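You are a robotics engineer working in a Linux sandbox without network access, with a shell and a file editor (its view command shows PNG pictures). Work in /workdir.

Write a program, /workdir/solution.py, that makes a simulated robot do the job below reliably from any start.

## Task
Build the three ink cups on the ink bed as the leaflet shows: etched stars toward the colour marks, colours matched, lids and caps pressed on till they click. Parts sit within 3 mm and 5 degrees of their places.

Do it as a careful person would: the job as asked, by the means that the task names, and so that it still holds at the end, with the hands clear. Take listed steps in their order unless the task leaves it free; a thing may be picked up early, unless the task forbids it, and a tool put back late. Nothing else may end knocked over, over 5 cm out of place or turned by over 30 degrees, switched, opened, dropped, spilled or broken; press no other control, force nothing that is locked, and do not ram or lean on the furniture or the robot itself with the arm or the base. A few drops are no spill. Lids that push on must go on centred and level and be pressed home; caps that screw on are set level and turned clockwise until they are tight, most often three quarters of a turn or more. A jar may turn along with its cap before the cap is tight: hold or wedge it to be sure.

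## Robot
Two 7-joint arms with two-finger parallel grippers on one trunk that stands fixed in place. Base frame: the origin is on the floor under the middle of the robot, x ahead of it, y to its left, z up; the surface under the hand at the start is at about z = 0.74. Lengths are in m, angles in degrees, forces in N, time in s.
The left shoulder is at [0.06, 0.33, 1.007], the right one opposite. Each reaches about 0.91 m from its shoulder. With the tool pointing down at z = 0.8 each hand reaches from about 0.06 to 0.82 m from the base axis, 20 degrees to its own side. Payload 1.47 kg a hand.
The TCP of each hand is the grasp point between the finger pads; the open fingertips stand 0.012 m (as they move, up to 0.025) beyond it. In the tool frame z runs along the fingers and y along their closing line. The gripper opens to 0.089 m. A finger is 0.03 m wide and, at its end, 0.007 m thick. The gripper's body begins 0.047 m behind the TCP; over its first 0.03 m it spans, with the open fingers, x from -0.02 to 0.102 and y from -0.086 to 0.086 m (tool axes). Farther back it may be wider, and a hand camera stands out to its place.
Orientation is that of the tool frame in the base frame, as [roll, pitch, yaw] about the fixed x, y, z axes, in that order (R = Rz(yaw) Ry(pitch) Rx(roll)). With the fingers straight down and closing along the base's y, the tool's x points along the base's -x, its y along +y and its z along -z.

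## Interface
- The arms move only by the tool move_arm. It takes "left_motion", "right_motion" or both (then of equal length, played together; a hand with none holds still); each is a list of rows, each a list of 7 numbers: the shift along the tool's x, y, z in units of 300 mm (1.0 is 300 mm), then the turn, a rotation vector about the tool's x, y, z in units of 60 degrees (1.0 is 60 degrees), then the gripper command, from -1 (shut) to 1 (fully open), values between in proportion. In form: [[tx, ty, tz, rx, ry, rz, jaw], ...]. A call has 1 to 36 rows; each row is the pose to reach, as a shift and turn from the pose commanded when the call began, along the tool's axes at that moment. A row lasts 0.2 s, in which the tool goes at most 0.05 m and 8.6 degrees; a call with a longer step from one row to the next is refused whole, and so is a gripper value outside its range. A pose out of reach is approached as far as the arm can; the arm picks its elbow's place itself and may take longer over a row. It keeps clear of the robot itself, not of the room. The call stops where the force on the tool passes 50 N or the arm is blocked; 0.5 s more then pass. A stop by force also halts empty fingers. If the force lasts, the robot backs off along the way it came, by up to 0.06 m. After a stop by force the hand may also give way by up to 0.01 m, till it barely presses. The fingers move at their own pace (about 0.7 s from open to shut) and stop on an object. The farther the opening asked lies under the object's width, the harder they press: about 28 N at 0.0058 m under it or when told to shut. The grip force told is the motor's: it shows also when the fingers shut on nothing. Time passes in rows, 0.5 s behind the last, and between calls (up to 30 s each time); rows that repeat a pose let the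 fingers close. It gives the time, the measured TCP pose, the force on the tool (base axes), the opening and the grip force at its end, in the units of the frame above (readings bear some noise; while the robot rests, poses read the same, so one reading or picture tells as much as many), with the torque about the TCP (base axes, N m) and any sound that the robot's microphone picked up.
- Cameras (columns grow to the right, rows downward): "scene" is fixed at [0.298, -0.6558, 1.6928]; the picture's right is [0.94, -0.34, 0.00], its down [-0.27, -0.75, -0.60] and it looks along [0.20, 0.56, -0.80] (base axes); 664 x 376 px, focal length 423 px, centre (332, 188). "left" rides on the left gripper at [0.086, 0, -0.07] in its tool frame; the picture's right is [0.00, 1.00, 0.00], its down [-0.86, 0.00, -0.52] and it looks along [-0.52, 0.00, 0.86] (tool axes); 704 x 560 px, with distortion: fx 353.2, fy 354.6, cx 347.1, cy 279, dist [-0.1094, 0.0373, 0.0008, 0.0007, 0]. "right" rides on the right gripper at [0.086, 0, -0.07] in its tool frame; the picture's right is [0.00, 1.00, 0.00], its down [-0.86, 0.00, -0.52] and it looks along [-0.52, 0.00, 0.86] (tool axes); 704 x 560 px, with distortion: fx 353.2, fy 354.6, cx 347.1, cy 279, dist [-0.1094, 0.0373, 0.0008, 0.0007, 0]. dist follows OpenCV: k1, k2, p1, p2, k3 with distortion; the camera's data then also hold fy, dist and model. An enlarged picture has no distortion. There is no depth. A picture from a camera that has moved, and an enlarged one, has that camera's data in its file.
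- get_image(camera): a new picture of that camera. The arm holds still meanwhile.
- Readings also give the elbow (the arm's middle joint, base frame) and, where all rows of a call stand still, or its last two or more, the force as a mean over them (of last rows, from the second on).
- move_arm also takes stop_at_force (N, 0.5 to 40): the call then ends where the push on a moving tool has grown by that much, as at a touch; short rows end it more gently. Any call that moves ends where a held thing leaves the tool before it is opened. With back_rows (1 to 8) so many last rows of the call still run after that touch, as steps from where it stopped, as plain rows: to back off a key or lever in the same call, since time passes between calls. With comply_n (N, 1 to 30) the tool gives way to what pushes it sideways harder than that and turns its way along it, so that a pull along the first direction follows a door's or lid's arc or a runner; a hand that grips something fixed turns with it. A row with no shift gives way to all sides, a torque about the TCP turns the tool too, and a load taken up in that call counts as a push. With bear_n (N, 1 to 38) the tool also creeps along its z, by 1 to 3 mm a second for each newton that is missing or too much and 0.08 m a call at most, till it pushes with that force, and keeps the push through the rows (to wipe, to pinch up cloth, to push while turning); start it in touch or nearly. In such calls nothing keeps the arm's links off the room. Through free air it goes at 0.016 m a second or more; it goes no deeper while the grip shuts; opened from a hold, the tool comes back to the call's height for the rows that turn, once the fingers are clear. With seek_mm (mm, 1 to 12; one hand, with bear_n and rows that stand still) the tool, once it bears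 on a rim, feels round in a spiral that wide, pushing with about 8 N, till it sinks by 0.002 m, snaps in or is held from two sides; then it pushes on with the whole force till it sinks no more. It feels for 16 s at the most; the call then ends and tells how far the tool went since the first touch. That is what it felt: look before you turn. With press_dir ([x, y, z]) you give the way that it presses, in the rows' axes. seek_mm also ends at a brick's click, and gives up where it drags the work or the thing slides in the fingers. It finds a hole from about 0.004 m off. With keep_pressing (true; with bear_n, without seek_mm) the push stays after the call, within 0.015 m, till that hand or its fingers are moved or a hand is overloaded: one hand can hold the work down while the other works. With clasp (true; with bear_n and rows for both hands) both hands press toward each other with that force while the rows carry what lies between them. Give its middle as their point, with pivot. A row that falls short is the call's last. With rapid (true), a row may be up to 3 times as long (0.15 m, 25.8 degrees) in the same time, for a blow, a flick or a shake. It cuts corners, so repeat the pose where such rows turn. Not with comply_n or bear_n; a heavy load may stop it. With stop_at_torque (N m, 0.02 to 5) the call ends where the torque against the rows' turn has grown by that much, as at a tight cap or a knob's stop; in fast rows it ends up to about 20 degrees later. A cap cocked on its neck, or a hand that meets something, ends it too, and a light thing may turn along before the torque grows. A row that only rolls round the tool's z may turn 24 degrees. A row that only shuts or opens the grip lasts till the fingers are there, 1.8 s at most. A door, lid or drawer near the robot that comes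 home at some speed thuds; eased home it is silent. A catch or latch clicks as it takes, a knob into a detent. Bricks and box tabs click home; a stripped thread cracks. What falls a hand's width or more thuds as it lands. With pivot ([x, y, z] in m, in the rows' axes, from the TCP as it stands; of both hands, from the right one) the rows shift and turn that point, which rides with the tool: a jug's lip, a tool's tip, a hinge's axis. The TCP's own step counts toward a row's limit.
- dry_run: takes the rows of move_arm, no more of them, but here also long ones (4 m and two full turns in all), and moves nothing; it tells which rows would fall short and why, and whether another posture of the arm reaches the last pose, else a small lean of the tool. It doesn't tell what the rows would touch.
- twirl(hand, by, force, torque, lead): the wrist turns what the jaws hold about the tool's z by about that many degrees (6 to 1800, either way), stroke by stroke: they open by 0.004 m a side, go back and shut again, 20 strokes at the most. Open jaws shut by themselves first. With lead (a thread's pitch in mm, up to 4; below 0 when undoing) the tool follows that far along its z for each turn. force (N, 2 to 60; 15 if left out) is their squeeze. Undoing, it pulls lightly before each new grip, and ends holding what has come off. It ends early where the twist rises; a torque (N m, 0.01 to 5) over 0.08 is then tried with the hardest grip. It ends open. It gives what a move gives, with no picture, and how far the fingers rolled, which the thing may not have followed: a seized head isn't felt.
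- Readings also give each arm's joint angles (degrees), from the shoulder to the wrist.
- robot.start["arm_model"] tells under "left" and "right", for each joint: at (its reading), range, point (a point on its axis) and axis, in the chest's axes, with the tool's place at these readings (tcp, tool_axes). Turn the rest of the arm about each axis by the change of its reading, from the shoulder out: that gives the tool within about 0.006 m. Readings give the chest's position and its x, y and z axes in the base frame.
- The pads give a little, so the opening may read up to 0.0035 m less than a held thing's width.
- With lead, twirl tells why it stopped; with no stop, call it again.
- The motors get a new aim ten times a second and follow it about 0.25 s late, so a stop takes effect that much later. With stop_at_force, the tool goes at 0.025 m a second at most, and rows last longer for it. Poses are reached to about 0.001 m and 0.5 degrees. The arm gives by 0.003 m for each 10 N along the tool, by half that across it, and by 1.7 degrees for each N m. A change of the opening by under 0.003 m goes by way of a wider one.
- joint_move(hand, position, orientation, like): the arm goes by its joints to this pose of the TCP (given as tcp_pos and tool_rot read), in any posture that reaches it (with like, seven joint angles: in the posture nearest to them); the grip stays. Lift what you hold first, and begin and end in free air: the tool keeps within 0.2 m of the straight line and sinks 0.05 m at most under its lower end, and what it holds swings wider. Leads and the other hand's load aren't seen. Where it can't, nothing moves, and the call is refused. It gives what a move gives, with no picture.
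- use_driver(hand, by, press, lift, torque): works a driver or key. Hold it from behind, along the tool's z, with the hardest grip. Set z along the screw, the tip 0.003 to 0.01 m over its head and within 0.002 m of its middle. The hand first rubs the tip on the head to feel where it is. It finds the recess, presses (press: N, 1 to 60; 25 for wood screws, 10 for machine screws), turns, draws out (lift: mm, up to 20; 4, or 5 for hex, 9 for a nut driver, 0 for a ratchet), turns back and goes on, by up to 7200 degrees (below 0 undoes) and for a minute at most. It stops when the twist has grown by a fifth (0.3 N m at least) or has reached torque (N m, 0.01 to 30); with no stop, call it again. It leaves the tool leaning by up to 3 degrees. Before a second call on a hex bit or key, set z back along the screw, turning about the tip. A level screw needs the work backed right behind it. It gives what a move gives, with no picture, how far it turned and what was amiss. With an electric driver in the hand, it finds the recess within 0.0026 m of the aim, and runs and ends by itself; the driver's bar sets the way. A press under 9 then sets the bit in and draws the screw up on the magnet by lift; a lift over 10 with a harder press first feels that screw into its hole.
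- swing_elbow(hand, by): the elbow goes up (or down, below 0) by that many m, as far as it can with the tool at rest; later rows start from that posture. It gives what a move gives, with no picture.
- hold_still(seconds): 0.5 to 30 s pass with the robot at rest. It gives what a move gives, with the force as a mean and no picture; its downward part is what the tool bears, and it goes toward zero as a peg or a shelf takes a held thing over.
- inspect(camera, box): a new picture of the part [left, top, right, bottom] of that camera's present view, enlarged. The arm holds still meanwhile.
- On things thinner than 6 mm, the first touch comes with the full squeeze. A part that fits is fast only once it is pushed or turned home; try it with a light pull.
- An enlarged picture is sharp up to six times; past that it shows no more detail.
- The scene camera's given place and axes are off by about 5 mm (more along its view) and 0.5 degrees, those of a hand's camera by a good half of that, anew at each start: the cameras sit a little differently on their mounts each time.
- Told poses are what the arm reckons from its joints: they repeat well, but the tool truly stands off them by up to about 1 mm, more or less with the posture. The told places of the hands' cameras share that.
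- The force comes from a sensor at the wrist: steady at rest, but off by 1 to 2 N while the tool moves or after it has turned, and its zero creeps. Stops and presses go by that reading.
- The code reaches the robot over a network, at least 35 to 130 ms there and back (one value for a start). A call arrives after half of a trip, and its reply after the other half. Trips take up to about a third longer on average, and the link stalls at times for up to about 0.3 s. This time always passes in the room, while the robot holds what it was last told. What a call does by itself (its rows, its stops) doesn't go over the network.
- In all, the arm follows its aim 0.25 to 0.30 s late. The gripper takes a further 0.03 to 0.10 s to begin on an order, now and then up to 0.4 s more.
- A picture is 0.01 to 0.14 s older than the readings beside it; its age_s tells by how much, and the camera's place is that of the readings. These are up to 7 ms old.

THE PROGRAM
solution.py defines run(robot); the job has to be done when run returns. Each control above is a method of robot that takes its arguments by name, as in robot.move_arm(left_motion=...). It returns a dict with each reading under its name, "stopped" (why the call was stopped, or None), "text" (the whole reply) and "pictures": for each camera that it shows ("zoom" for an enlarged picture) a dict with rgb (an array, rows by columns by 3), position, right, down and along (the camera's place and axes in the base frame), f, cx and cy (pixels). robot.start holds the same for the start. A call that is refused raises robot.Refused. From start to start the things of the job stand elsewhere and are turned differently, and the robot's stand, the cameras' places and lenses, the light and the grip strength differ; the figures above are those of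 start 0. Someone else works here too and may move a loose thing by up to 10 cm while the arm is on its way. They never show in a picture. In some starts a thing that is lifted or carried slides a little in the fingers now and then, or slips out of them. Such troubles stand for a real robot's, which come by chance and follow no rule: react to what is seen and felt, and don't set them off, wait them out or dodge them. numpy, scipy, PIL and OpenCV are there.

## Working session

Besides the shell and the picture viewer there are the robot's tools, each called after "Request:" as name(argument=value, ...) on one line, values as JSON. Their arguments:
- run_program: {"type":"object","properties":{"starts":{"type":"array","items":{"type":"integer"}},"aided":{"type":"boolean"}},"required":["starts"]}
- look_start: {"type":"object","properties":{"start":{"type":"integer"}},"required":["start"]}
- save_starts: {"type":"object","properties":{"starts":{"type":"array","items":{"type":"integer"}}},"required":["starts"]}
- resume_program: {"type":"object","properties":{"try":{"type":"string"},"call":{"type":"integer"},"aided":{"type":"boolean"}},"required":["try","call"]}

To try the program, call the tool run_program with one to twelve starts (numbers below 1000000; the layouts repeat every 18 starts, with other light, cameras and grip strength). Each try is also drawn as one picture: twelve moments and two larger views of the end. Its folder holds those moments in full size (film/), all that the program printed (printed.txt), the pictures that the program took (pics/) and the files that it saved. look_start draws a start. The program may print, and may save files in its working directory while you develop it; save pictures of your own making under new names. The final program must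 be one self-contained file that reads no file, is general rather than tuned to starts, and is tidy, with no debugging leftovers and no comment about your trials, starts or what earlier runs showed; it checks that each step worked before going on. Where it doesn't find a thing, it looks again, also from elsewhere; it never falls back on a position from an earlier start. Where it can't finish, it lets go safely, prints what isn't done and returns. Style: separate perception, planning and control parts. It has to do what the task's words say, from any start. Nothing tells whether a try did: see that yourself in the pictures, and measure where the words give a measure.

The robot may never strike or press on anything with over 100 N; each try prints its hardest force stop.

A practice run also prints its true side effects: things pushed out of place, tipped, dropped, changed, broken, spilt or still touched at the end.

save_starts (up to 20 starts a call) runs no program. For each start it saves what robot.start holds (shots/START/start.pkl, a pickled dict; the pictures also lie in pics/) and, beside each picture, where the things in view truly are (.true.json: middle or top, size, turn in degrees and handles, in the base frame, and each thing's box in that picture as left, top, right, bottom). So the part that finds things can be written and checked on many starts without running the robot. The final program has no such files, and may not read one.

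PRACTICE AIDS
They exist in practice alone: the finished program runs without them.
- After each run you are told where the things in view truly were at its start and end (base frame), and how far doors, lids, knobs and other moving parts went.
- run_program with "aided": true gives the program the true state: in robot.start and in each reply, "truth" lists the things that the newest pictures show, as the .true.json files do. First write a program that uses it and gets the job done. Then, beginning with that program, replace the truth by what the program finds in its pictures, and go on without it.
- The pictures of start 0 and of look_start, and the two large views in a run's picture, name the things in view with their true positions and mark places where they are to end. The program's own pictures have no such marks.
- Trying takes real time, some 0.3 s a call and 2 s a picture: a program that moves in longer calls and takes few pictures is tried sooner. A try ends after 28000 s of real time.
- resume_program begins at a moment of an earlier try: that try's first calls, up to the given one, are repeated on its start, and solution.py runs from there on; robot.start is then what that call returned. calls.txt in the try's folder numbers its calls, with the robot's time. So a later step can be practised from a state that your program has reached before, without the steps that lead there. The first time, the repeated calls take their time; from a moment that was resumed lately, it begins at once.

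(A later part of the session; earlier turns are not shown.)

View /tmp/m.png

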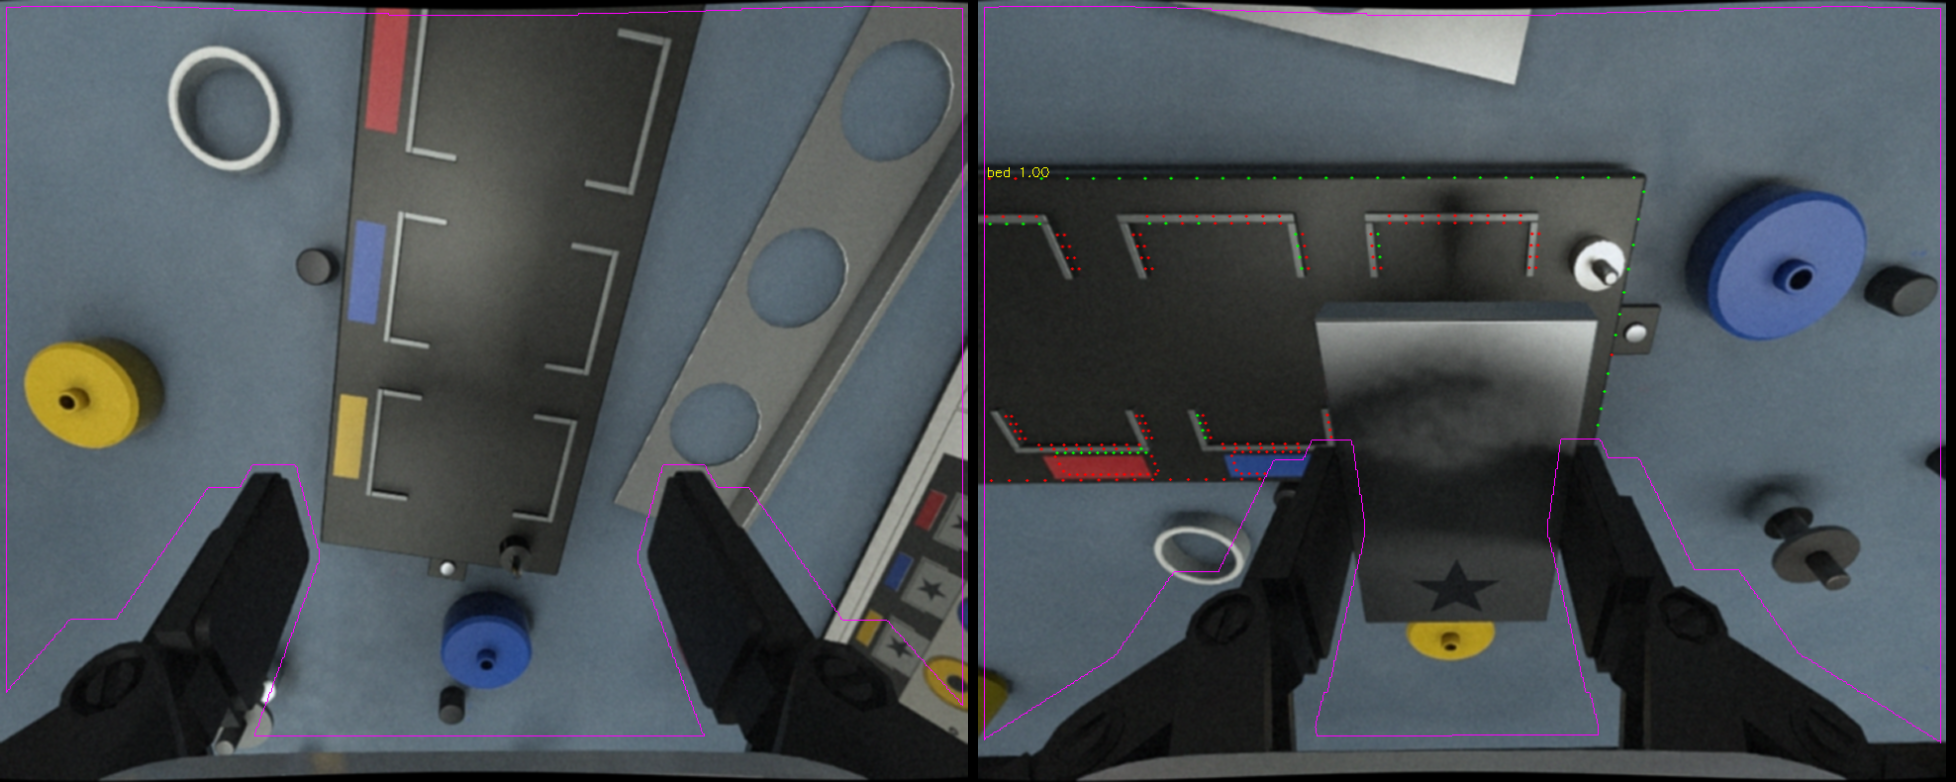

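```bash
cd /workdir; cat src/a_models.py
```

```text
"""Builds the three ink cups on the ink bed, in the order of the leaflet.

The file has four parts: models of the things and of the hand, perception,
planning and control. Lengths are in mm and angles in degrees throughout.
A thing's pose is a 4 x 4 matrix. A hand's pose is a "stance":
[x, y, z, azimuth, lean, roll], where the azimuth is the side on which the
hand's camera stands and a positive lean tips the fingers toward that side.
"""
from dataclasses import dataclass, replace
from functools import lru_cache
from itertools import product

import cv2
import numpy as np
from scipy.spatial.transform import Rotation

# ============================================================================
# Geometry
# ============================================================================

UP = np.array([0.0, 0.0, 1.0])


def pose_of(place=(0, 0, 0), axes=np.eye(3)):
    pose = np.eye(4)
    pose[:3, :3], pose[:3, 3] = axes, place
    return pose


def turned(vector):
    """The rotation matrix of a rotation vector."""
    return Rotation.from_rotvec(vector, degrees=True).as_matrix()


def upright(x, y, z, yaw=0.0):
    return pose_of((x, y, z), turned(yaw * UP))


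def inverse(pose):
    return pose_of(-pose[:3, 3] @ pose[:3, :3], pose[:3, :3].T)


def carried(pose, points):
    return np.asarray(points, float) @ pose[:3, :3].T + pose[:3, 3]


def nudge(twist, frame):
    """The motion by a shift and a turn that are given in a frame's axes."""
    return frame @ pose_of(twist[:3], turned(twist[3:])) @ inverse(frame)


def twist_of(pose):
    return np.r_[pose[:3, 3], Rotation.from_matrix(pose[:3, :3]).as_rotvec(degrees=True)]


def bearing(vector):
    return float(np.degrees(np.arctan2(vector[1], vector[0])))


def yaw_of(pose):
    return bearing(pose[:3, 0])


def slant_of(pose):
    return float(np.degrees(np.arccos(np.clip(pose[2, 2], -1, 1))))


def wrapped(angle):
    return (angle + 180) % 360 - 180


def gap(a, b):
    """The level distance between two poses."""
    return float(np.linalg.norm(a[:2, 3] - b[:2, 3]))


def attitude(azimuth, lean=0.0, roll=0.0):
    turn = Rotation.from_euler('ZXY', [azimuth, roll, -lean], degrees=True)
    return turn.as_matrix() * [1, -1, -1]


def tool_pose(stance):
    return pose_of(stance[:3], attitude(*stance[3:]))


def stance_of(pose, near_azimuth):
    turn = Rotation.from_matrix(pose[:3, :3] * [1, -1, -1])
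    azimuth, roll, pitch = turn.as_euler('ZXY', degrees=True)
    return np.r_[pose[:3, 3], near_azimuth + wrapped(azimuth - near_azimuth), -pitch, roll]


def shifted(stance, shift):
    return stance + np.r_[shift, 0, 0, 0]


# ============================================================================
# Models of the things and of the hand
# ============================================================================

def outside_by(excess):
    """Signed distance from how far points exceed each of a solid's bounds."""
    return np.linalg.norm(np.maximum(excess, 0), axis=-1) + np.minimum(excess.max(-1), 0)


class Block:
    def __init__(self, x, y, z):
        self.low, self.high = np.array([x, y, z], float).T

    def distance(self, points):
        return outside_by(np.maximum(self.low - points, points - self.high))

    def corners(self):
        return np.array(list(product(*zip(self.low, self.high))))


class Tube:
    def __init__(self, inner, outer, z, at=(0, 0)):
        self.inner, self.outer, self.z, self.at = inner or -outer, outer, z, at

    def distance(self, points):
        r = np.hypot(points[..., 0] - self.at[0], points[..., 1] - self.at[1])
        z = points[..., 2]
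        return outside_by(np.stack([np.maximum(self.inner - r, r - self.outer),
                                    np.maximum(self.z[0] - z, z - self.z[1])], -1))

    def corners(self):
        return np.vstack([circle(self.outer, z, self.at, 16)[:, :3] for z in self.z])


class Tent:
    """A card that stands folded like a roof, with its front foot along y."""

    def __init__(self, width, length, rise):
        self.half, self.sin, self.cos = width / 2, np.sin(np.radians(rise)), np.cos(np.radians(rise))
        self.ridge, self.height = length * self.cos, length * self.sin

    def distance(self, points):
        x, y, z = np.moveaxis(points, -1, 0)
        slope = z * self.cos + (np.abs(x - self.ridge) - self.ridge) * self.sin
        return np.maximum.reduce([slope, np.abs(y) - self.half, z - self.height])

    def corners(self):
        section = (0, 0), (self.ridge, self.height), (2 * self.ridge, 0)
        return np.array([(x, y, z) for x, z in section for y in (-self.half, self.half)])


def circle(radius, z, at=(0, 0), count=None):
    """Samples of a level circle, as rows of a point and its tangent."""
    angle = np.linspace(0, 2 * np.pi, count or max(12, int(radius * 1.8)), endpoint=False)
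    cos, sin, zero = np.cos(angle), np.sin(angle), 0 * angle
    return np.c_[at[0] + radius * cos, at[1] + radius * sin, zero + z, -sin, cos, zero]


def line(start, end, spacing=4.0):
    start, end = np.array(start, float), np.array(end, float)
    length = np.linalg.norm(end - start)
    count = max(1, int(length / spacing))
    share = (np.arange(count)[:, None] + 0.5) / count
    return np.c_[start + (end - start) * share, np.tile((end - start) / length, (count, 1))]


def polygon(corners, z, spacing=4.0):
    return np.vstack([line((*a, z), (*b, z), spacing)
                      for a, b in zip(corners, np.roll(corners, -1, 0))])


def rectangle(x, y, z, spacing=4.0):
    return polygon([(x[0], y[0]), (x[1], y[0]), (x[1], y[1]), (x[0], y[1])], z, spacing)


@dataclass(eq=False)
class Shape:
    """What a kind of thing looks like; its origin is under its middle."""
    name: str
    solids: list
    outline: np.ndarray        # level edges that stand out from above
    details: np.ndarray        # its other edges
    skin: np.ndarray           # points that show its colour
    walls: tuple = ()          # round walls as (radius, from z, to z)
    is_round: bool = True

    def __post_init__(self):
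        self.edges = np.vstack([self.outline, self.details])
        self.corners = np.vstack([solid.corners() for solid in self.solids])
        self.height = self.corners[:, 2].max()
        self.radius = np.linalg.norm(self.corners[:, :2], axis=1).max()
        self.level = float(np.median(self.outline[:, 2]))

    def distance(self, points):
        return np.minimum.reduce([solid.distance(points) for solid in self.solids])

    def edges_from(self, eye):
        """The edges, with the round walls' flanks as seen from a point."""
        flanks = []
        for (radius, low, high), side in product(self.walls, (-1, 1)):
            if np.hypot(*eye[:2]) > radius + 8:
                angle = np.arctan2(eye[1], eye[0]) + side * np.arccos(radius / np.hypot(*eye[:2]))
                foot = radius * np.cos(angle), radius * np.sin(angle)
                flanks.append(line((*foot, low), (*foot, high), 3.0))
        return np.vstack([self.edges] + flanks)


def turned_shape(name, solids, outline, details, skin, walls):
    def circles(rims):
        return np.vstack([circle(*rim) for rim in rims])
    return Shape(name, solids, circles(outline), circles(details), circles(skin)[:, :3], walls)


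TABLE_HEIGHT = 740.0
PITCH = 88.0
STATIONS = (PITCH, 0.0, -PITCH)
BED_HEIGHT = 16.0
CUP_X = 20.0
PINS = ((36.0, 142.0), (36.0, -142.0))
RIB_X, RIB_WIDTH = 33.6, 4.8
STAR_X = -33.0


def mark_points(station):
    return np.array([(x, station + y, 0) for x in (-69, -66, -63) for y in range(-18, 19, 6)], float)


def bed_shape():
    outline = [rectangle((-77.4, 65.4), (-157.3, 157.3), -0.6, 9.0)]
    solids = [Block((-77.4, 65.4), (-157.3, 157.3), (-BED_HEIGHT, -0.3)),
              Block((-18, 6), (-180, 180), (-BED_HEIGHT, -8))]
    for pin in PINS:
        solids += [Tube(0, 9, (0, 11), pin), Tube(0, 3, (0, 25), pin)]
    fences = []
    for y in STATIONS:
        outline.append(rectangle((-73.1, -59.0), (y - 24, y + 24), 0.0))
        for end in (-1, 1):
            solids.append(Block(sorted((end * 31, end * 53.3)), (y - 31.3, y + 31.3), (-1, 3.5)))
            fences += [line((end * x, y - 27, 4.1), (end * x, y + 27, 4.1), 6.0) for x in (50.8, 53.3)]
            fences += [line((end * 32, y + side, 4.1), (end * 49, y + side, 4.1))
                       for side in (-31.3, -28.7, 28.7, 31.3)]
    skin = np.vstack([mark_points(y) for y in STATIONS])
    return Shape('bed', solids, np.vstack(outline), np.vstack(fences), skin, is_round=False)


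def plate_shape():
    angle = np.radians(np.arange(10) * 36)
    reach = np.where(np.arange(10) % 2, 5.45, 13.7)
    star = polygon(np.c_[STAR_X + reach * np.cos(angle), reach * np.sin(angle)], 10.3, 2.5)
    size = (-50, 50), (-28, 28)
    skin = np.array([(x, y, 10) for x in range(-12, 45, 8) for y in range(-20, 21, 10)], float)
    return Shape('plate', [Block(*size, (0, 10))], rectangle((-49.5, 49.5), (-27.65, 27.65), 9.8),
                 np.vstack([star, rectangle(*size, 0.4, 8.0)]), skin, is_round=False)


def frame_shape():
    rib = RIB_X - RIB_WIDTH / 2, RIB_X + RIB_WIDTH / 2
    outline = [circle(25.75, 2.2, (-2.7, y)) for y in STATIONS] + [rectangle((-35.8, 35.9), (-154, 154), 2.2, 8.0)]
    details = [circle(3.6, 2, (13.3, y)) for _, y in PINS] + [rectangle(rib, (-154, 154), 20, 8.0)]
    solids = [Block((-36, 36), (-154, 154), (0, 2)), Block(rib, (-154, 154), (0, 20))]
    skin = np.array([(x, y, 2) for x in range(-24, 25, 8) for y in (-125, -44, 44, 125)], float)
    return Shape('frame', solids, np.vstack(outline), np.vstack(details), skin, is_round=False)


def leaflet_shape():
    tent = Tent(421, 300, 60)

    def on_card(y, along):
        return along * tent.cos, y, 1.5 + along * tent.sin
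    foot = line(on_card(-tent.half, 0), on_card(tent.half, 0), 6.0)
    sides = [line(on_card(y, 0), on_card(y, 200)) for y in (-tent.half, tent.half)]
    skin = np.array([on_card(y, 2.5) for y in range(-200, 201, 10)])
    return Shape('leaflet', [tent], foot, np.vstack(sides), skin, is_round=False)


BED, PLATE, FRAME, LEAFLET = bed_shape(), plate_shape(), frame_shape(), leaflet_shape()
RING = turned_shape(
    'ring', [Tube(20.8, 24.9, (0, 12)), Tube(21.6, 24.0, (0, 13))],
    outline=[(25.05, 12.2), (20.9, 12.2)], details=[(25.05, 0.5), (20.9, 0.5)],
    skin=[(22.8, 13)], walls=[(24.9, 1, 12)])
BARREL = turned_shape(
    'barrel', [Tube(16.85, 20.4, (0, 7)), Tube(16.85, 24.9, (6.5, 37)),
               Tube(21.2, 24.9, (7, 42)), Tube(21.6, 23.9, (7, 43))],
    outline=[(24.9, 42), (21.4, 43)], details=[(16.85, 37), (16.85, 0), (24.9, 7)],
    skin=[(22.8, 43), (19, 37)], walls=[(24.9, 8, 41)])
CORE = turned_shape(
    'core', [Tube(0, 13, (0, 15)), Tube(0, 7, (0, 36)), Tube(0, 20.45, (35, 38)), Tube(0, 6, (36, 54))],
    outline=[(20.35, 38)], details=[(20.3, 35.1), (5.8, 53.3), (12.85, 14.5), (12.85, 0.5)],
    skin=[(11, 38), (16, 38)], walls=[(13, 1, 14), (6, 39, 53), (7, 16, 34)])
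LID = turned_shape(
    'lid', [Tube(0, 28.4, (0, 20.6)), Tube(0, 25.9, (0, 23.1)), Tube(3.9, 6, (20, 30))],
    outline=[(28.4, 20.8)], details=[(28.4, 0.3), (26.1, 23.4), (3.8, 30.1), (5.8, 29.9)],
    skin=[(13, 23.1), (21, 23.1)], walls=[(28.4, 1, 20)])
CAP = turned_shape(
    'cap', [Tube(0, 9, (0, 13.5)), Tube(0, 7.7, (0, 15))],
    outline=[(8.9, 13.9, (0, 0), 28)], details=[(8.9, 0.1, (0, 0), 28)],
    skin=[(3, 15), (6, 15)], walls=[(9, 1, 13)])

STOCK = {PLATE: 3, FRAME: 1, RING: 3, BARREL: 3, CORE: 3, LID: 3, CAP: 3, LEAFLET: 1}
COLOURED = (BARREL, LID)
CLICKING = (LID, CAP)
GRIP_WIDTHS = {PLATE: 56, FRAME: RIB_WIDTH, RING: 50, BARREL: 50, CORE: 12, LID: 57, CAP: 18}


@dataclass(eq=False)
class Thing:
    shape: Shape
    pose: np.ndarray
    colour: str = None
    score: float = 1.0
    built: bool = False
    lost: bool = False
    clicked: bool = False

    @property
    def middle(self):
        return carried(self.pose, self.shape.height / 2 * UP)

    def distance(self, points):
        return self.shape.distance(carried(inverse(self.pose), points))

    def plan_distance(self, points):
        """How far points lie outside this thing as seen from above."""
        local = carried(inverse(self.pose), points * [1, 1, 0] + self.pose[2, 3] * UP)
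        if self.shape.is_round:
            return np.linalg.norm(local[..., :2], axis=-1) - self.shape.radius
        return self.shape.distance(local * [1, 1, 0] + (self.shape.corners[:, 2].min() + 1) * UP)

    def covers(self, other):
        return self.plan_distance(other.pose[:3, 3]) < 0

    def __str__(self):
        return f'{self.colour} {self.shape.name}' if self.shape in COLOURED else self.shape.name


class Table:
    """The table top: its height and its convex outline, given anticlockwise."""

    def __init__(self, z, outline):
        along = np.roll(outline, -1, 0) - outline
        self.z, self.outline = z, outline
        self.inward = along[:, ::-1] * [-1, 1] / np.linalg.norm(along, axis=1, keepdims=True)
        self.levels = (self.inward * outline).sum(1)

    def margin(self, points):
        """How far points lie inside the outline."""
        return (points[..., :2] @ self.inward.T - self.levels).min(-1)


FULL_OPENING = 88.8
FINGER_HALF_WIDTH = 15.0
CAMERA_PLACE = np.array([86.0, 0.0, -70.0])
CAMERA_ALONG = np.array([-0.517, 0.0, 0.856])


def fingertip(opening):
    """How far the fingertips stand beyond the TCP; they swing on 55 mm links."""
    return np.sqrt(55 ** 2 - ((opening - 18) / 2) ** 2) - 30


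def finger_pieces(opening):
    """Corners of the convex pieces of both fingers, in the tool's frame."""
    pad, tip = opening / 2, fingertip(opening)
    elbow_y, elbow_z = np.interp(opening, (0, 22, 58, 89), (53, 63, 77, 87)), -38 - opening ** 2 / 290
    sections = [
        (FINGER_HALF_WIDTH, [(pad, tip), (pad + 7, tip), (pad + 7, tip - 8), (pad, tip - 8)]),
        (FINGER_HALF_WIDTH, [(pad, tip - 7.5), (pad + 14, tip - 7.5), (pad + 14, tip - 42), (pad, tip - 42)]),
        (12, [(pad, tip - 36), (pad + 24, tip - 36), (pad + 26, tip - 56), (pad, tip - 56)]),
        (9, [(pad + 20, tip - 42), (elbow_y, elbow_z), (elbow_y, elbow_z - 12), (12, -62), (pad, tip - 50)])]
    return [np.array([(x, side * y, z) for x in (-half, half) for y, z in section])
            for half, section in sections for side in (-1, 1)]


def fingertip_shape():
    """The edges of the open fingers that stand out against the table in the hand's own camera."""
    rounding = 0.4
    pad, tip, half = FULL_OPENING / 2 + rounding, fingertip(FULL_OPENING) - rounding, FINGER_HALF_WIDTH - rounding
    strokes = [((-12, pad, tip), (10, pad, tip)), ((-half, pad, tip - 3), (-half, pad, tip - 30)),
               ((half, pad + 1.2, tip), (half, pad + 5, tip))]
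    edges = np.vstack([line(*np.multiply(stroke, (1, side, 1)), 0.8) for stroke in strokes for side in (-1, 1)])
    return Shape('fingertips', [PALM], edges, edges[:0], edges[:0, :3], is_round=False)


PALM = Block((-23, 23), (-52, 52), (-62, -45))
FINGERTIPS = fingertip_shape()
HAND_BODY = [Block((-23, 23), (-52, 52), (-95, -45)), Block((-38, 38), (-52, 52), (-250, -95)),
             Block((-58, -33), (-20, 20), (-120, -75)), Block((74, 112), (-16, 16), (-100, -60)),
             Block((30, 80), (-8, 8), (-140, -100))]

PARKED_HAND = turned_shape('hand', [Tube(0, 130, (-50, 300))], [(130, 0)], [(130, 0)], [(0, 0)], [])
```

```bash
cd /workdir; cat src/b_perception.py
```

```text
# ============================================================================
# Perception
# ============================================================================

CLEAR = 0.38    # the share of its edges that must show for a thing to count as seen


@lru_cache(maxsize=4)
def undistortion(lens, size, margin):
    f, fy, cx, cy, *dist = lens
    real = np.array([[f, 0, cx], [0, fy, cy], [0, 0, 1]])
    ideal = np.array([[f, 0, cx + margin], [0, f, cy + margin], [0, 0, 1]])
    return cv2.initUndistortRectifyMap(real, np.array(dist), None, ideal,
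                                       (size[1] + 2 * margin, size[0] + 2 * margin), cv2.CV_32FC1)


def camera_pose(picture):
    axes = np.array([picture['right'], picture['down'], picture['along']], float).T
    return pose_of(1000 * np.array(picture['position']), Rotation.from_matrix(axes).as_matrix())


def edge_field(image):
    """Edge directions as doubled angles, with lengths near 1 at clear edges."""
    dx, dy = cv2.Sobel(image, -1, 1, 0, scale=1 / 8), cv2.Sobel(image, -1, 0, 1, scale=1 / 8)
    total = np.ones((1, 3), np.float32)
    xx, yy, xy = (cv2.transform(term, total) for term in (dx * dx, dy * dy, dx * dy))
    weight = xx + yy + (2.0 + 0.008 * cv2.transform(image, total)) ** 2
    return np.dstack([(xx - yy) / weight, 2 * xy / weight])


def doubled(normals):
    return np.c_[normals[:, 0] ** 2 - normals[:, 1] ** 2, 2 * normals[:, 0] * normals[:, 1]]


def sampled(image, pixels, interpolation=cv2.INTER_LINEAR):
    pixels = pixels.astype(np.float32)
    return cv2.remap(image, pixels[..., 0], pixels[..., 1], interpolation)


class Eye:
    """What is known about one hand's camera."""

    def __init__(self, mount):
        self.told_mount = mount         # its pose in the tool's frame, as the robot tells it
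        self.mount = mount              # and as it was found to be
        self.offset = np.zeros(3)       # how far the hand stands off its told places, in the base frame
        self.shift = np.zeros(3)        # and further in its own frame
        self.tint = np.zeros(2)         # the chroma that the table has in it
        self.brightness = 100.0         # and the table's brightness

    def adjust(self, pictures):
        """Finds its place on the hand and its colour cast from pictures of the table, taken with open fingers."""
        steady = Sight(dict(pictures[0], rgb=np.median([picture['rgb'] for picture in pictures], 0)), self)
        fingers = Thing(FINGERTIPS, steady.tool)
        traces = [Trace(steady, fingers)]
        right, down, along = steady.camera[:3, :3].T
        slide(fingers, traces, np.vstack([grid(7, 0.55, right, down) + along * depth for depth in range(-14, 15)]))
        refine(fingers, traces, steady.tool, (3, 3, 3, 0.001, 0.001, 0.001), (0.6, 0.4, 0.3))
        if fingers.score > 0.5:
            self.mount = inverse(fingers.pose) @ steady.camera
        table = np.median(steady.image[steady.clear > 0], 0)
        self.tint, self.brightness = chroma_of(table), table.mean()


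class Sight:
    """One picture of a hand's camera, freed of distortion and, at a given opening, of the fingers."""

    def __init__(self, picture, eye, opening=None):
        self.eye, self.told_tool = eye, camera_pose(picture) @ inverse(eye.told_mount)
        self.f, self.centre = float(picture['f']), np.array([picture['cx'], picture['cy']]) - 0.5
        image = np.asarray(picture['rgb'], np.float32)
        self.clear = np.ones(image.shape[:2], np.uint8)
        if picture.get('dist') is not None:
            margin = 24
            maps = undistortion((self.f, picture['fy'], *self.centre, *picture['dist']), image.shape[:2], margin)
            image = cv2.remap(image, *maps, cv2.INTER_CUBIC)
            self.clear = cv2.remap(self.clear, *maps, cv2.INTER_NEAREST)
            self.centre = self.centre + margin
        self.image = cv2.GaussianBlur(np.maximum(image, 0), (0, 0), 0.7)
        for piece in [] if opening is None else finger_pieces(opening) + [PALM.corners()]:
            cv2.fillConvexPoly(self.clear, self.hull(carried(self.tool, piece)), 0)
        self.clear = cv2.erode(self.clear, np.ones((9, 9), np.uint8), borderValue=0)
        self.field = edge_field(self.image) * self.clear[..., None]

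    @property
    def tool(self):
        return pose_of(self.eye.offset) @ self.told_tool @ pose_of(self.eye.shift)

    @property
    def camera(self):
        return self.tool @ self.eye.mount

    def project(self, points):
        """The points' pixels, and how many mm a pixel spans at each."""
        local = carried(inverse(self.camera), points)
        depth = np.maximum(local[..., 2:], 1.0)
        return self.centre + self.f * local[..., :2] / depth, depth[..., 0] / self.f

    def hull(self, points):
        return cv2.convexHull(np.clip(self.project(points)[0], -2e4, 2e4).astype(np.int32))

    def shows(self, points, others=()):
        """Which points lie in the picture, hidden neither by the hand nor by these things."""
        seen = sampled(self.clear, self.project(points)[0][None], cv2.INTER_NEAREST)[0] > 0
        rays = self.camera[:3, 3] - points
        rays /= np.linalg.norm(rays, axis=1, keepdims=True)
        for other in others:
            size = np.hypot(other.shape.radius, other.shape.height / 2)
            near = np.flatnonzero(seen & (np.linalg.norm(np.cross(other.middle - points, rays), axis=1) < size))
            gone = np.full(len(near), 0.8)
            for stride in np.linspace(0.8, 1.8, 30):
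                if not len(near):
                    break
                distance = other.distance(points[near] + rays[near] * gone[:, None])
                seen[near] = distance > -0.15
                going = seen[near] & (gone < 400)
                near, gone = near[going], (gone + distance + stride)[going]
        return seen

    def chroma(self, points):
        """Median chroma, against the table's, and brightness at the points."""
        rgb = np.median(sampled(self.image, self.project(points)[0][None])[0], 0)
        return chroma_of(rgb) - self.eye.tint, rgb.mean()

    def from_above(self, z, corner, size, cell):
        """The picture laid on a level plane: columns run along x, rows along y."""
        plane = np.array([[cell, 0, corner[0]], [0, cell, corner[1]], [0, 0, z], [0, 0, 1]])
        lens = np.array([[self.f, 0, self.centre[0]], [0, self.f, self.centre[1]], [0, 0, 1]])
        warp = lens @ inverse(self.camera)[:3] @ plane
        image = cv2.warpPerspective(self.image, warp, size, flags=cv2.INTER_LINEAR | cv2.WARP_INVERSE_MAP)
        clear = cv2.warpPerspective(self.clear, warp, size, flags=cv2.INTER_NEAREST | cv2.WARP_INVERSE_MAP)
        ahead = warp[2, 0] * np.arange(size[0]) + warp[2, 1] * np.arange(size[1])[:, None] + warp[2, 2] > 20
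        return image, clear * ahead


def chroma_of(rgb):
    logs = np.log(np.asarray(rgb) + 8.0)
    return logs[..., ::2] - logs[..., 1:2]


HUES = {'red': (1.0, -0.03), 'yellow': (0.3, -0.95), 'blue': (-0.48, 0.88)}


def colour_name(chroma):
    name = max(HUES, key=lambda hue: chroma @ HUES[hue])
    return name if chroma @ HUES[name] > (0.2 if name == 'blue' else 0.45) else None


class Trace:
    """The edges of a thing that one picture should show."""

    def __init__(self, sight, thing, others=()):
        self.sight = sight
        edges = thing.shape.edges_from(carried(inverse(thing.pose), sight.camera[:3, 3]))
        hiding = [other for other in others if other is not thing] + [thing]
        self.edges = edges[sight.shows(carried(thing.pose, edges[:, :3]), hiding)]

    def rebase(self, pose):
        """Takes the edges into the frame in which the thing has this pose."""
        self.edges = np.c_[carried(pose, self.edges[:, :3]), self.edges[:, 3:] @ pose[:3, :3].T]
        return self

    def lay(self, pose):
        """The edges' points, pixels, normals in the picture and mm per pixel."""
        points = carried(pose, self.edges[:, :3])
        pixels, scale = self.sight.project(points)
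        along = self.sight.project(points + 0.1 * self.edges[:, 3:] @ pose[:3, :3].T)[0] - pixels
        along /= np.linalg.norm(along, axis=1, keepdims=True) + 1e-9
        return points, pixels, along[:, ::-1] * [-1, 1], scale

    def overlap(self, pose, shifts):
        """For each shift of the thing, how well the picture's edges lie on its own."""
        points, _, normals, _ = self.lay(pose)
        camera = self.sight.camera
        points, shifts = carried(inverse(camera), points).astype(np.float32), shifts @ camera[:3, :3]
        x, y, depth = (points[:, k] + shifts[:, k, None].astype(np.float32) for k in range(3))
        scale, (column, row) = self.sight.f / np.maximum(depth, 1), self.sight.centre.tolist()
        found = cv2.remap(self.sight.field, column + x * scale, row + y * scale, cv2.INTER_LINEAR)
        return found.reshape(len(shifts), -1) @ doubled(normals).ravel().astype(np.float32)

    def match(self, pose, reach):
        """For each edge point the nearest clear edge: its offset in mm, and its strength."""
        points, pixels, normals, scale = self.lay(pose)
        spread = np.maximum(reach / scale, 0.9)[:, None]
        offsets = np.arange(-np.ceil(2 * spread.max()) - 1, np.ceil(2 * spread.max()) + 1.1, 0.5)
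        across = pixels[:, None] + normals[:, None] * offsets[:, None]
        along = (normals[:, ::-1] * [1, -1])[:, None]
        profile = sum(sampled(self.sight.image, across + k * along, cv2.INTER_CUBIC) for k in (-1.5, 0, 1.5)) / 3
        slope = np.linalg.norm(profile[:, 2:] - profile[:, :-2], axis=2)
        before, peak, after = slope[:, :-2], slope[:, 1:-1], slope[:, 2:]
        offsets = offsets[2:-2] + 0.25 * (before - after) / np.minimum(before - 2 * peak + after, -1e-6)
        aligned = np.einsum('nsk,nk->ns', sampled(self.sight.field, across[:, 2:-2]), doubled(normals))
        strength = np.maximum(aligned, 0) * ((peak >= before) & (peak > after))
        best = np.arange(len(points)), (strength * np.sqrt(peak) * np.exp(-0.5 * (offsets / spread) ** 2)).argmax(1)
        offset = np.where(strength[best] > 0, offsets[best], 0)
        return points, normals, offset * scale, strength[best] / (1 + (offset / spread[:, 0]) ** 4)

    def evidence(self, pose, frame, reach):
        """Normal equations for the twist, in a frame, that lays the edges on the picture's."""
        points, normals, offset, weight = self.match(pose, reach)
        camera = self.sight.camera
        local = carried(inverse(camera), points)
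        pull = np.c_[normals, -(normals * local[:, :2]).sum(1) / local[:, 2]] @ camera[:3, :3].T @ frame[:3, :3]
        rows = np.c_[pull, np.radians(np.cross(carried(inverse(frame), points), pull))]
        return rows.T @ (rows * weight[:, None]), rows.T @ (offset * weight), weight.sum()


def traces_of(thing, sights, others=(), share=0.2):
    """The thing's traces in those pictures that should show such a share of its edges."""
    traces = [Trace(sight, thing, others) for sight in sights]
    return [trace for trace in traces if len(trace.edges) >= share * len(thing.shape.edges)]


def slide(thing, traces, shifts, turns=(np.eye(4),), reluctance=2.0):
    """Moves a thing by that one of the turns and shifts which suits the pictures best; small ones win ties."""
    scores = np.array([sum(trace.overlap(turn @ thing.pose, shifts) for trace in traces) for turn in turns])
    lengths = np.linalg.norm(shifts, axis=1)
    angles = np.linalg.norm([twist_of(turn)[3:] for turn in turns], axis=1, keepdims=True)
    scores -= reluctance * (lengths / lengths.max() + angles / max(angles.max(), 1))
    turn, shift = np.unravel_index(scores.argmax(), scores.shape)
    thing.pose = pose_of(shifts[shift]) @ turns[turn] @ thing.pose


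def refine(thing, traces, frame, freedom, reaches=(1.5, 1.0, 0.6, 0.4, 0.4)):
    """Fits a thing's pose to the pictures; freedom is its spread of shift and turn in the frame."""
    start, twist, stiffness = thing.pose, np.zeros(6), np.diag(1 / np.square(freedom))
    for reach in reaches:
        weights, pull, support = map(sum, zip(*(trace.evidence(thing.pose, frame, reach) for trace in traces)))
        twist = twist + np.linalg.solve(weights + stiffness, pull - stiffness @ twist)
        thing.pose = nudge(twist, frame) @ start
    thing.score = support / sum(len(trace.edges) for trace in traces)


def grid(span, step, first=(1, 0, 0), second=(0, 1, 0)):
    steps = np.arange(-int(span / step), int(span / step) + 1) * step
    return np.array([a * np.asarray(first) + b * np.asarray(second) for a in steps for b in steps])


def locate(thing, sights, others=(), span=5.0, swing=4.0, share=0.2, rise=0.01):
    """Fits an upright thing near its present pose; tells whether it was in view at all."""
    traces = traces_of(thing, sights, others, share)
    if not traces:
        return False
    frame = pose_of(thing.pose[:3, 3])
    yaws = [0] if thing.shape.is_round else np.linspace(-swing, swing, 2 * int(swing * thing.shape.radius / 120) + 3)
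    slide(thing, traces, grid(span, max(1.0, span / 10)), [nudge(np.r_[0, 0, 0, 0, 0, yaw], frame) for yaw in yaws])
    refine(thing, traces, frame, (10, 10, rise, 0.001, 0.001, 0.001 if thing.shape.is_round else 10))
    return True


def settle(thing, sights, others=(), tilts=()):
    """Fits a thing's height and tilt too, trying these tilts first; tells whether it was in view at all."""
    traces = traces_of(thing, sights, others)
    frame = thing.pose @ pose_of(thing.shape.level * UP)
    if traces and tilts:
        axes = circle(1, 0, count=12)[:, :3]
        turns = [nudge(np.r_[0, 0, 0, tilt * axis], frame) for tilt in tilts for axis in axes] + [np.eye(4)]
        slide(thing, traces, np.vstack([grid(2.6, 1.3) + z * UP for z in np.arange(-4.5, 5, 1.5)]), turns)
        return settle(thing, sights, others)
    if traces:
        refine(thing, traces, frame, (5, 5, 3, 5, 5, 0.001 if thing.shape.is_round else 5))
    return bool(traces)


def find_fallen(thing, sights, levels, others):
    """The thing as it lies, perhaps askew, near its present pose on or between levels; None if it is not there."""
    shape, options = thing.shape, []
    yaws = [0] if shape.is_round else np.linspace(-18, 18, 2 * int(shape.radius / 8) + 1)
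    for z in levels:
        option = Thing(shape, upright(*thing.pose[:2, 3], z, yaw_of(thing.pose)))
        turns = [nudge(yaw * np.r_[0, 0, 0, UP], option.pose) for yaw in yaws]
        traces = traces_of(option, sights)
        if traces:
            slide(option, traces, grid(60 if shape.is_round else 36, 1.2), turns)
        if traces and settle(option, sights, others, (3, 7, 12, 18)) and settle(option, sights, others, (2, 4)):
            if all(gap(option.pose, other.pose) > shape.radius / 2 for other in others if other.shape is shape):
                options.append(option)
    return max((option for option in options if option.score > CLEAR + 0.1), key=lambda o: o.score, default=None)


def skin_tone(thing, sights, points=None):
    """A thing's chroma and its brightness against the picture's, or None where it is not in view."""
    points = carried(thing.pose, thing.shape.skin if points is None else points)
    tones = []
    for sight in sights:
        seen = sight.shows(points)
        if seen.mean() > 0.4:
            chroma, brightness = sight.chroma(points[seen])
            tones.append(np.r_[chroma, brightness / sight.eye.brightness])
    return np.median(tones, 0) if tones else None


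def looks_right(thing, sights):
    """Whether a thing's colour suits its kind; notes that colour."""
    tone = skin_tone(thing, sights)
    if tone is None or thing.shape is BED:
        return tone is not None
    thing.colour = colour_name(tone[:2])
    darkest, brightest = {CAP: (0, 1.0), RING: (1.15, 9), LEAFLET: (1.15, 9)}.get(thing.shape, (0, 9))
    return (thing.colour is not None) == (thing.shape in COLOURED) and darkest < tone[2] < brightest


def mark_colours(bed, sights):
    tones = [skin_tone(bed, sights, mark_points(station)) for station in STATIONS]
    return [None if tone is None else colour_name(tone[:2]) for tone in tones]


class Mosaic:
    """Pictures laid together on level planes; columns run along x, rows along y."""
    VIEW = 420

    def __init__(self, sights, cell):
        places = np.array([sight.camera[:2, 3] for sight in sights])
        self.sights, self.cell, self.corner = sights, cell, places.min(0) - self.VIEW
        self.size = ((np.ptp(places, axis=0) + 2 * self.VIEW) / cell // 6 * 6).astype(int)

    def mean(self, z, feature, depth):
        """The mean over the pictures of what feature(image, eye) gives on the plane at z."""
        total = np.zeros((*self.size[::-1], depth), np.float32)
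        count = np.zeros((*self.size[::-1], 1), np.float32)
        for sight in self.sights:
            low, high = (np.clip((sight.camera[:2, 3] + way - self.corner) / self.cell, 0, self.size).astype(int)
                         for way in (-self.VIEW, self.VIEW))
            image, clear = sight.from_above(z, self.corner + low * self.cell, tuple(high - low), self.cell)
            window = np.s_[low[1]:high[1], low[0]:high[0]]
            total[window] += feature(image, sight.eye) * clear[..., None]
            count[window] += clear[..., None]
        return total / np.maximum(count, 1)


def table_coloured(image, eye):
    brightness = image.mean(2, keepdims=True) / eye.brightness
    tinge = np.linalg.norm(chroma_of(image) - eye.tint, axis=2, keepdims=True)
    return (tinge < 0.16) & (brightness > 0.5) & (brightness < 1.7)


def find_table(sights, z):
    mosaic = Mosaic(sights, 4.0)
    bare = (mosaic.mean(z, table_coloured, 1)[..., 0] > 0.5).astype(np.uint8)
    bare = cv2.morphologyEx(bare, cv2.MORPH_OPEN, np.ones((9, 9), np.uint8))
    largest = max(cv2.findContours(bare, cv2.RETR_EXTERNAL, cv2.CHAIN_APPROX_SIMPLE)[0], key=cv2.contourArea)
    outline = cv2.convexHull(cv2.approxPolyDP(cv2.convexHull(largest), 1.5, True))[:, 0]
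    return Table(z, mosaic.corner + outline * mosaic.cell)


def guesses(shape, sights, z, count, table=None):
    """Poses at which the shape's outline, standing at the height z, may show."""
    mosaic, shrink = Mosaic(sights, 1.25), 1 if shape.is_round else 2 if shape is PLATE else 3
    edges = cv2.resize(mosaic.mean(z + shape.level, lambda image, eye: edge_field(image), 2), None,
                       fx=1 / shrink, fy=1 / shrink, interpolation=cv2.INTER_AREA)
    cell = mosaic.cell * shrink
    layers, half = cv2.split(edges), int(shape.radius / cell) + 2
    yaws = [0] if shape.is_round else np.arange(-90, 90, 7.5 if shape is PLATE else 2.5)
    best, best_yaw = np.full(edges.shape[:2], -1, np.float32), np.zeros(edges.shape[:2])
    for yaw in yaws:
        points, tangents = (part @ turned(yaw * UP).T for part in np.split(shape.outline, 2, 1))
        column, row = np.rint(points[:, :2] / cell + half).astype(int).T
        kernel = np.zeros((2 * half + 1, 2 * half + 1, 2), np.float32)
        np.add.at(kernel, (row, column), -doubled(tangents) / len(points))
        score = sum(cv2.filter2D(layer, -1, kernel[..., k], borderType=cv2.BORDER_CONSTANT)
                    for k, layer in enumerate(layers))
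        best_yaw[score > best] = yaw
        best = np.maximum(best, score)
    poses = []
    while len(poses) < count and best.max() > 0.15:
        row, column = np.unravel_index(best.argmax(), best.shape)
        place = mosaic.corner + np.array([column, row]) * cell + (cell - mosaic.cell) / 2
        if table is None or table.margin(place) > 15:
            poses.append(upright(*place, z, best_yaw[row, column]))
        cv2.circle(best, (int(column), int(row)), int(min(shape.radius, 30) / cell), 0, -1)
    return poses


def candidates(shape, sights, z, count, table=None, others=()):
    """Upright things of one shape that the pictures show, the clearest first."""
    found = []
    for pose in guesses(shape, sights, z, count, table):
        ways = [pose] if shape.is_round or shape is LEAFLET else [pose, pose @ upright(0, 0, 0, 180)]
        span = 3.0 if shape.is_round else 20.0 if shape is LEAFLET else 8.0
        things = [Thing(shape, way) for way in ways]
        things = [thing for thing in things if locate(thing, sights, others, span)]
        if things:
            thing = max(things, key=lambda option: option.score)
            if looks_right(thing, sights):
                found.append(thing)
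    return sorted(found, key=lambda thing: -thing.score)


def take_stock(wanted, sights, table, known):
    """Finds up to so many things of each wanted shape on the table, beside the known ones."""
    options = []
    for shape, count in wanted.items():
        alike = sum(thing.shape is shape for thing in known)
        options += candidates(shape, sights, table.z, count + alike + 4, table, known)
    found = []
    for option in sorted(options, key=lambda thing: -thing.score):
        apart = not any(thing.covers(option) or option.covers(thing) for thing in known + found)
        missing = sum(thing.shape is option.shape for thing in found) < wanted[option.shape]
        if option.score > CLEAR and apart and missing:
            found.append(option)
    return found


def fit_held(thing, sight, span, swing):
    """Fits a thing between the pads, where it can have slid and swung but not moved across."""
    frame = sight.tool @ pose_of((0, 0, 15))
    forward, _, along = frame[:3, :3].T
    turns = [nudge(np.r_[0, 0, 0, 0, angle, 0], frame)
             for angle in np.linspace(-swing, swing, 2 * int(swing * thing.shape.radius / 90) + 5)]
    shifts = grid(span, min(span / 10, 1.0), forward, along)
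    traces = traces_of(thing, [sight])
    if traces:
        slide(thing, traces, shifts[np.abs(shifts @ along) < 16], turns, reluctance=12.0)
        traces = traces_of(thing, [sight])
    if traces:
        freedom = 1.0, 0.4, 0.5, 0.3, 1.5, 0.001 if thing.shape.is_round else 0.5
        refine(thing, traces, frame, freedom, (1, 0.6, 0.4, 0.3, 0.3))
    return bool(traces) and thing.score > CLEAR


def twist_change(source, target):
    """The matrix that takes a twist from one frame's axes into another's."""
    relative = inverse(target) @ source
    turn, lever = relative[:3, :3], np.cross(np.eye(3), relative[:3, 3])
    return np.block([[turn, np.radians(lever @ turn)], [np.zeros((3, 3)), turn]])


def calibrate(bed, sights, reaches=(3, 2, 1.5, 1, 0.7, 0.5, 0.4, 0.4)):
    """Fits the bed's pose and the errors of cameras and arms to pictures of the bed from many sides."""
    eyes = list({sight.eye: None for sight in sights})
    freedom = np.r_[50, 50, 10, 0.01, 0.01, 10, np.tile([1, 1, 1, 0.4, 0.4, 0.4, 0.7, 0.7, 0.7], len(eyes))]
    posture_error = np.diag(np.square([0.25, 0.25, 0.25, 0.05, 0.05, 0.05]))
    start, mounts, state = bed.pose, [eye.mount for eye in eyes], np.zeros(len(freedom))
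    for reach in reaches:
        weights, pull = np.diag(1 / freedom ** 2), -state / freedom ** 2
        for trace in traces_of(bed, sights):
            seen = Thing(BED, bed.pose)
            if reach > 1:
                slide(seen, [trace], grid(2 * reach, reach / 4))
            frame = pose_of(bed.pose[:3, 3])
            weight, push, _ = trace.evidence(seen.pose, frame, min(reach, 2.0))
            push = push + weight[:, :3] @ (seen.pose - bed.pose)[:3, 3]
            rows, first = np.eye(6, len(freedom)), 6 + 9 * eyes.index(trace.sight.eye)
            rows[:, first:first + 6] = -twist_change(trace.sight.tool, frame)
            rows[:3, first + 6:first + 9] = -np.eye(3)
            damping = np.linalg.inv(np.eye(6) + weight @ posture_error)
            weights, pull = weights + rows.T @ damping @ weight @ rows, pull + rows.T @ damping @ push
        state = state + np.linalg.solve(weights, pull)
        bed.pose = nudge(state[:6], pose_of(start[:3, 3])) @ start
        for eye, mount, errors in zip(eyes, mounts, state[6:].reshape(-1, 9)):
            eye.shift, eye.mount, eye.offset = errors[:3], pose_of(axes=turned(errors[3:6])) @ mount, errors[6:]


def find_bed(sights):
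    """The bed, tried at table heights ever farther from the usual one."""
    for z in TABLE_HEIGHT + BED_HEIGHT + np.array([0, 8, -8, 16, -16, 24, -24, 32, -32]):
        for bed in candidates(BED, sights, z, 3)[:1]:
            if bed.score > CLEAR:
                return replace(bed, built=True)
    return None


class World:
    """What is known of the table and of the things on it."""

    def __init__(self, bed, sights):
        self.bed, self.table = bed, find_table(sights, bed.pose[2, 3] - BED_HEIGHT)
        self.marks = mark_colours(bed, sights)
        self.things = [bed]
        self.seated = {(BED, None): bed}        # by shape and station
        self.restock(sights)

    def seat_of(self, step):
        return self.seated[step.base_key].pose @ upright(*step.place)

    def add_to_work(self, part, step):
        part.pose, part.built, part.lost = self.seat_of(step), True, False
        self.seated[step.shape, step.station] = part

    def loose(self, shape, colour=None):
        return [thing for thing in self.things if thing.shape is shape and not thing.built and thing.colour == colour]

    def wanting(self):
        """How many things of each shape are not where they were last seen, or were never seen."""
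        counts = {shape: count - sum(thing.shape is shape and not thing.lost for thing in self.things)
                  for shape, count in STOCK.items()}
        return {shape: count for shape, count in counts.items() if count > 0}

    def restock(self, sights):
        """Searches pictures for the things that are wanting."""
        present = [thing for thing in self.things if not thing.lost]
        for found in take_stock(self.wanting(), sights, self.table, present):
            lost = [thing for thing in self.loose(found.shape, found.colour) if thing.lost]
            if lost:
                thing = min(lost, key=lambda option: gap(option.pose, found.pose))
                thing.pose, thing.lost = found.pose, False
            else:
                self.things.append(found)

    def others(self, thing):
        return [other for other in self.things if other is not thing and not other.lost]

    def sighting(self, thing, sights, span=4.0, swing=3.0, load=(), share=0.2):
        """A thing as the pictures show it near its place, with a low score if they do not; None out of view."""
        seen, rise = replace(thing), 0.3 if thing.built else 1.0
        return seen if locate(seen, sights, self.others(thing) + list(load), span, swing, share, rise) else None

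    def seat_shown(self, step, sight, part):
        """A step's seat in one picture: as all that is built shows it, and then as its base does close by."""
        seat, base, hiding = Thing(step.shape, self.seat_of(step)), self.seated[step.base_key], self.others(part) + [part]
        traces = {thing: Trace(sight, thing, hiding).rebase(inverse(seat.pose) @ thing.pose)
                  for thing in self.seated.values()}
        whole, near = [trace for trace in traces.values() if len(trace.edges)], traces[base]
        if whole:
            slide(seat, whole, grid(3, 0.5))
            refine(seat, whole, seat.pose, (2, 2, 0.001, 0.001, 0.001, 0.3), (1.0, 0.6, 0.4))
        close = np.linalg.norm(near.edges[:, :2], axis=1) < step.shape.radius + 25
        if close.sum() > 15:
            near.edges = near.edges[close]
            slide(seat, [near], grid(1.5, 0.5), reluctance=5.0)
            refine(seat, [near], seat.pose, (1, 1, 0.001, 0.001, 0.001, 0.001 if step.shape.is_round else 0.3),
                   (0.6, 0.4, 0.4))
        return seat.pose

    def review(self, sights):
        """Notes which loose parts in view are gone from their places, and searches for them."""
        gone = False
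        for thing in self.things:
            if not thing.built and thing.shape is not LEAFLET and not thing.lost:
                seen = self.sighting(thing, sights, share=0.5)
                thing.lost = seen is not None and seen.score < CLEAR
                gone |= thing.lost
        if gone:
            self.restock(sights)

    def is_off_table(self, thing):
        return thing.pose[2, 3] > self.table.z + 3 or slant_of(thing.pose) > 3

    def search_levels(self, thing, sights):
        """Searches for a lost thing at all heights at which it may have come to rest."""
        top = max([self.table.z + 8] + [other.pose[2, 3] + other.shape.height + 4 for other in self.others(thing)
                                       if other.plan_distance(thing.middle) < thing.shape.radius + 30
                                       and other.shape is not LEAFLET])
        found = find_fallen(thing, sights, np.arange(self.table.z, top, 3.5), self.others(thing))
        if found is not None:
            thing.pose, thing.lost = found.pose, False
```

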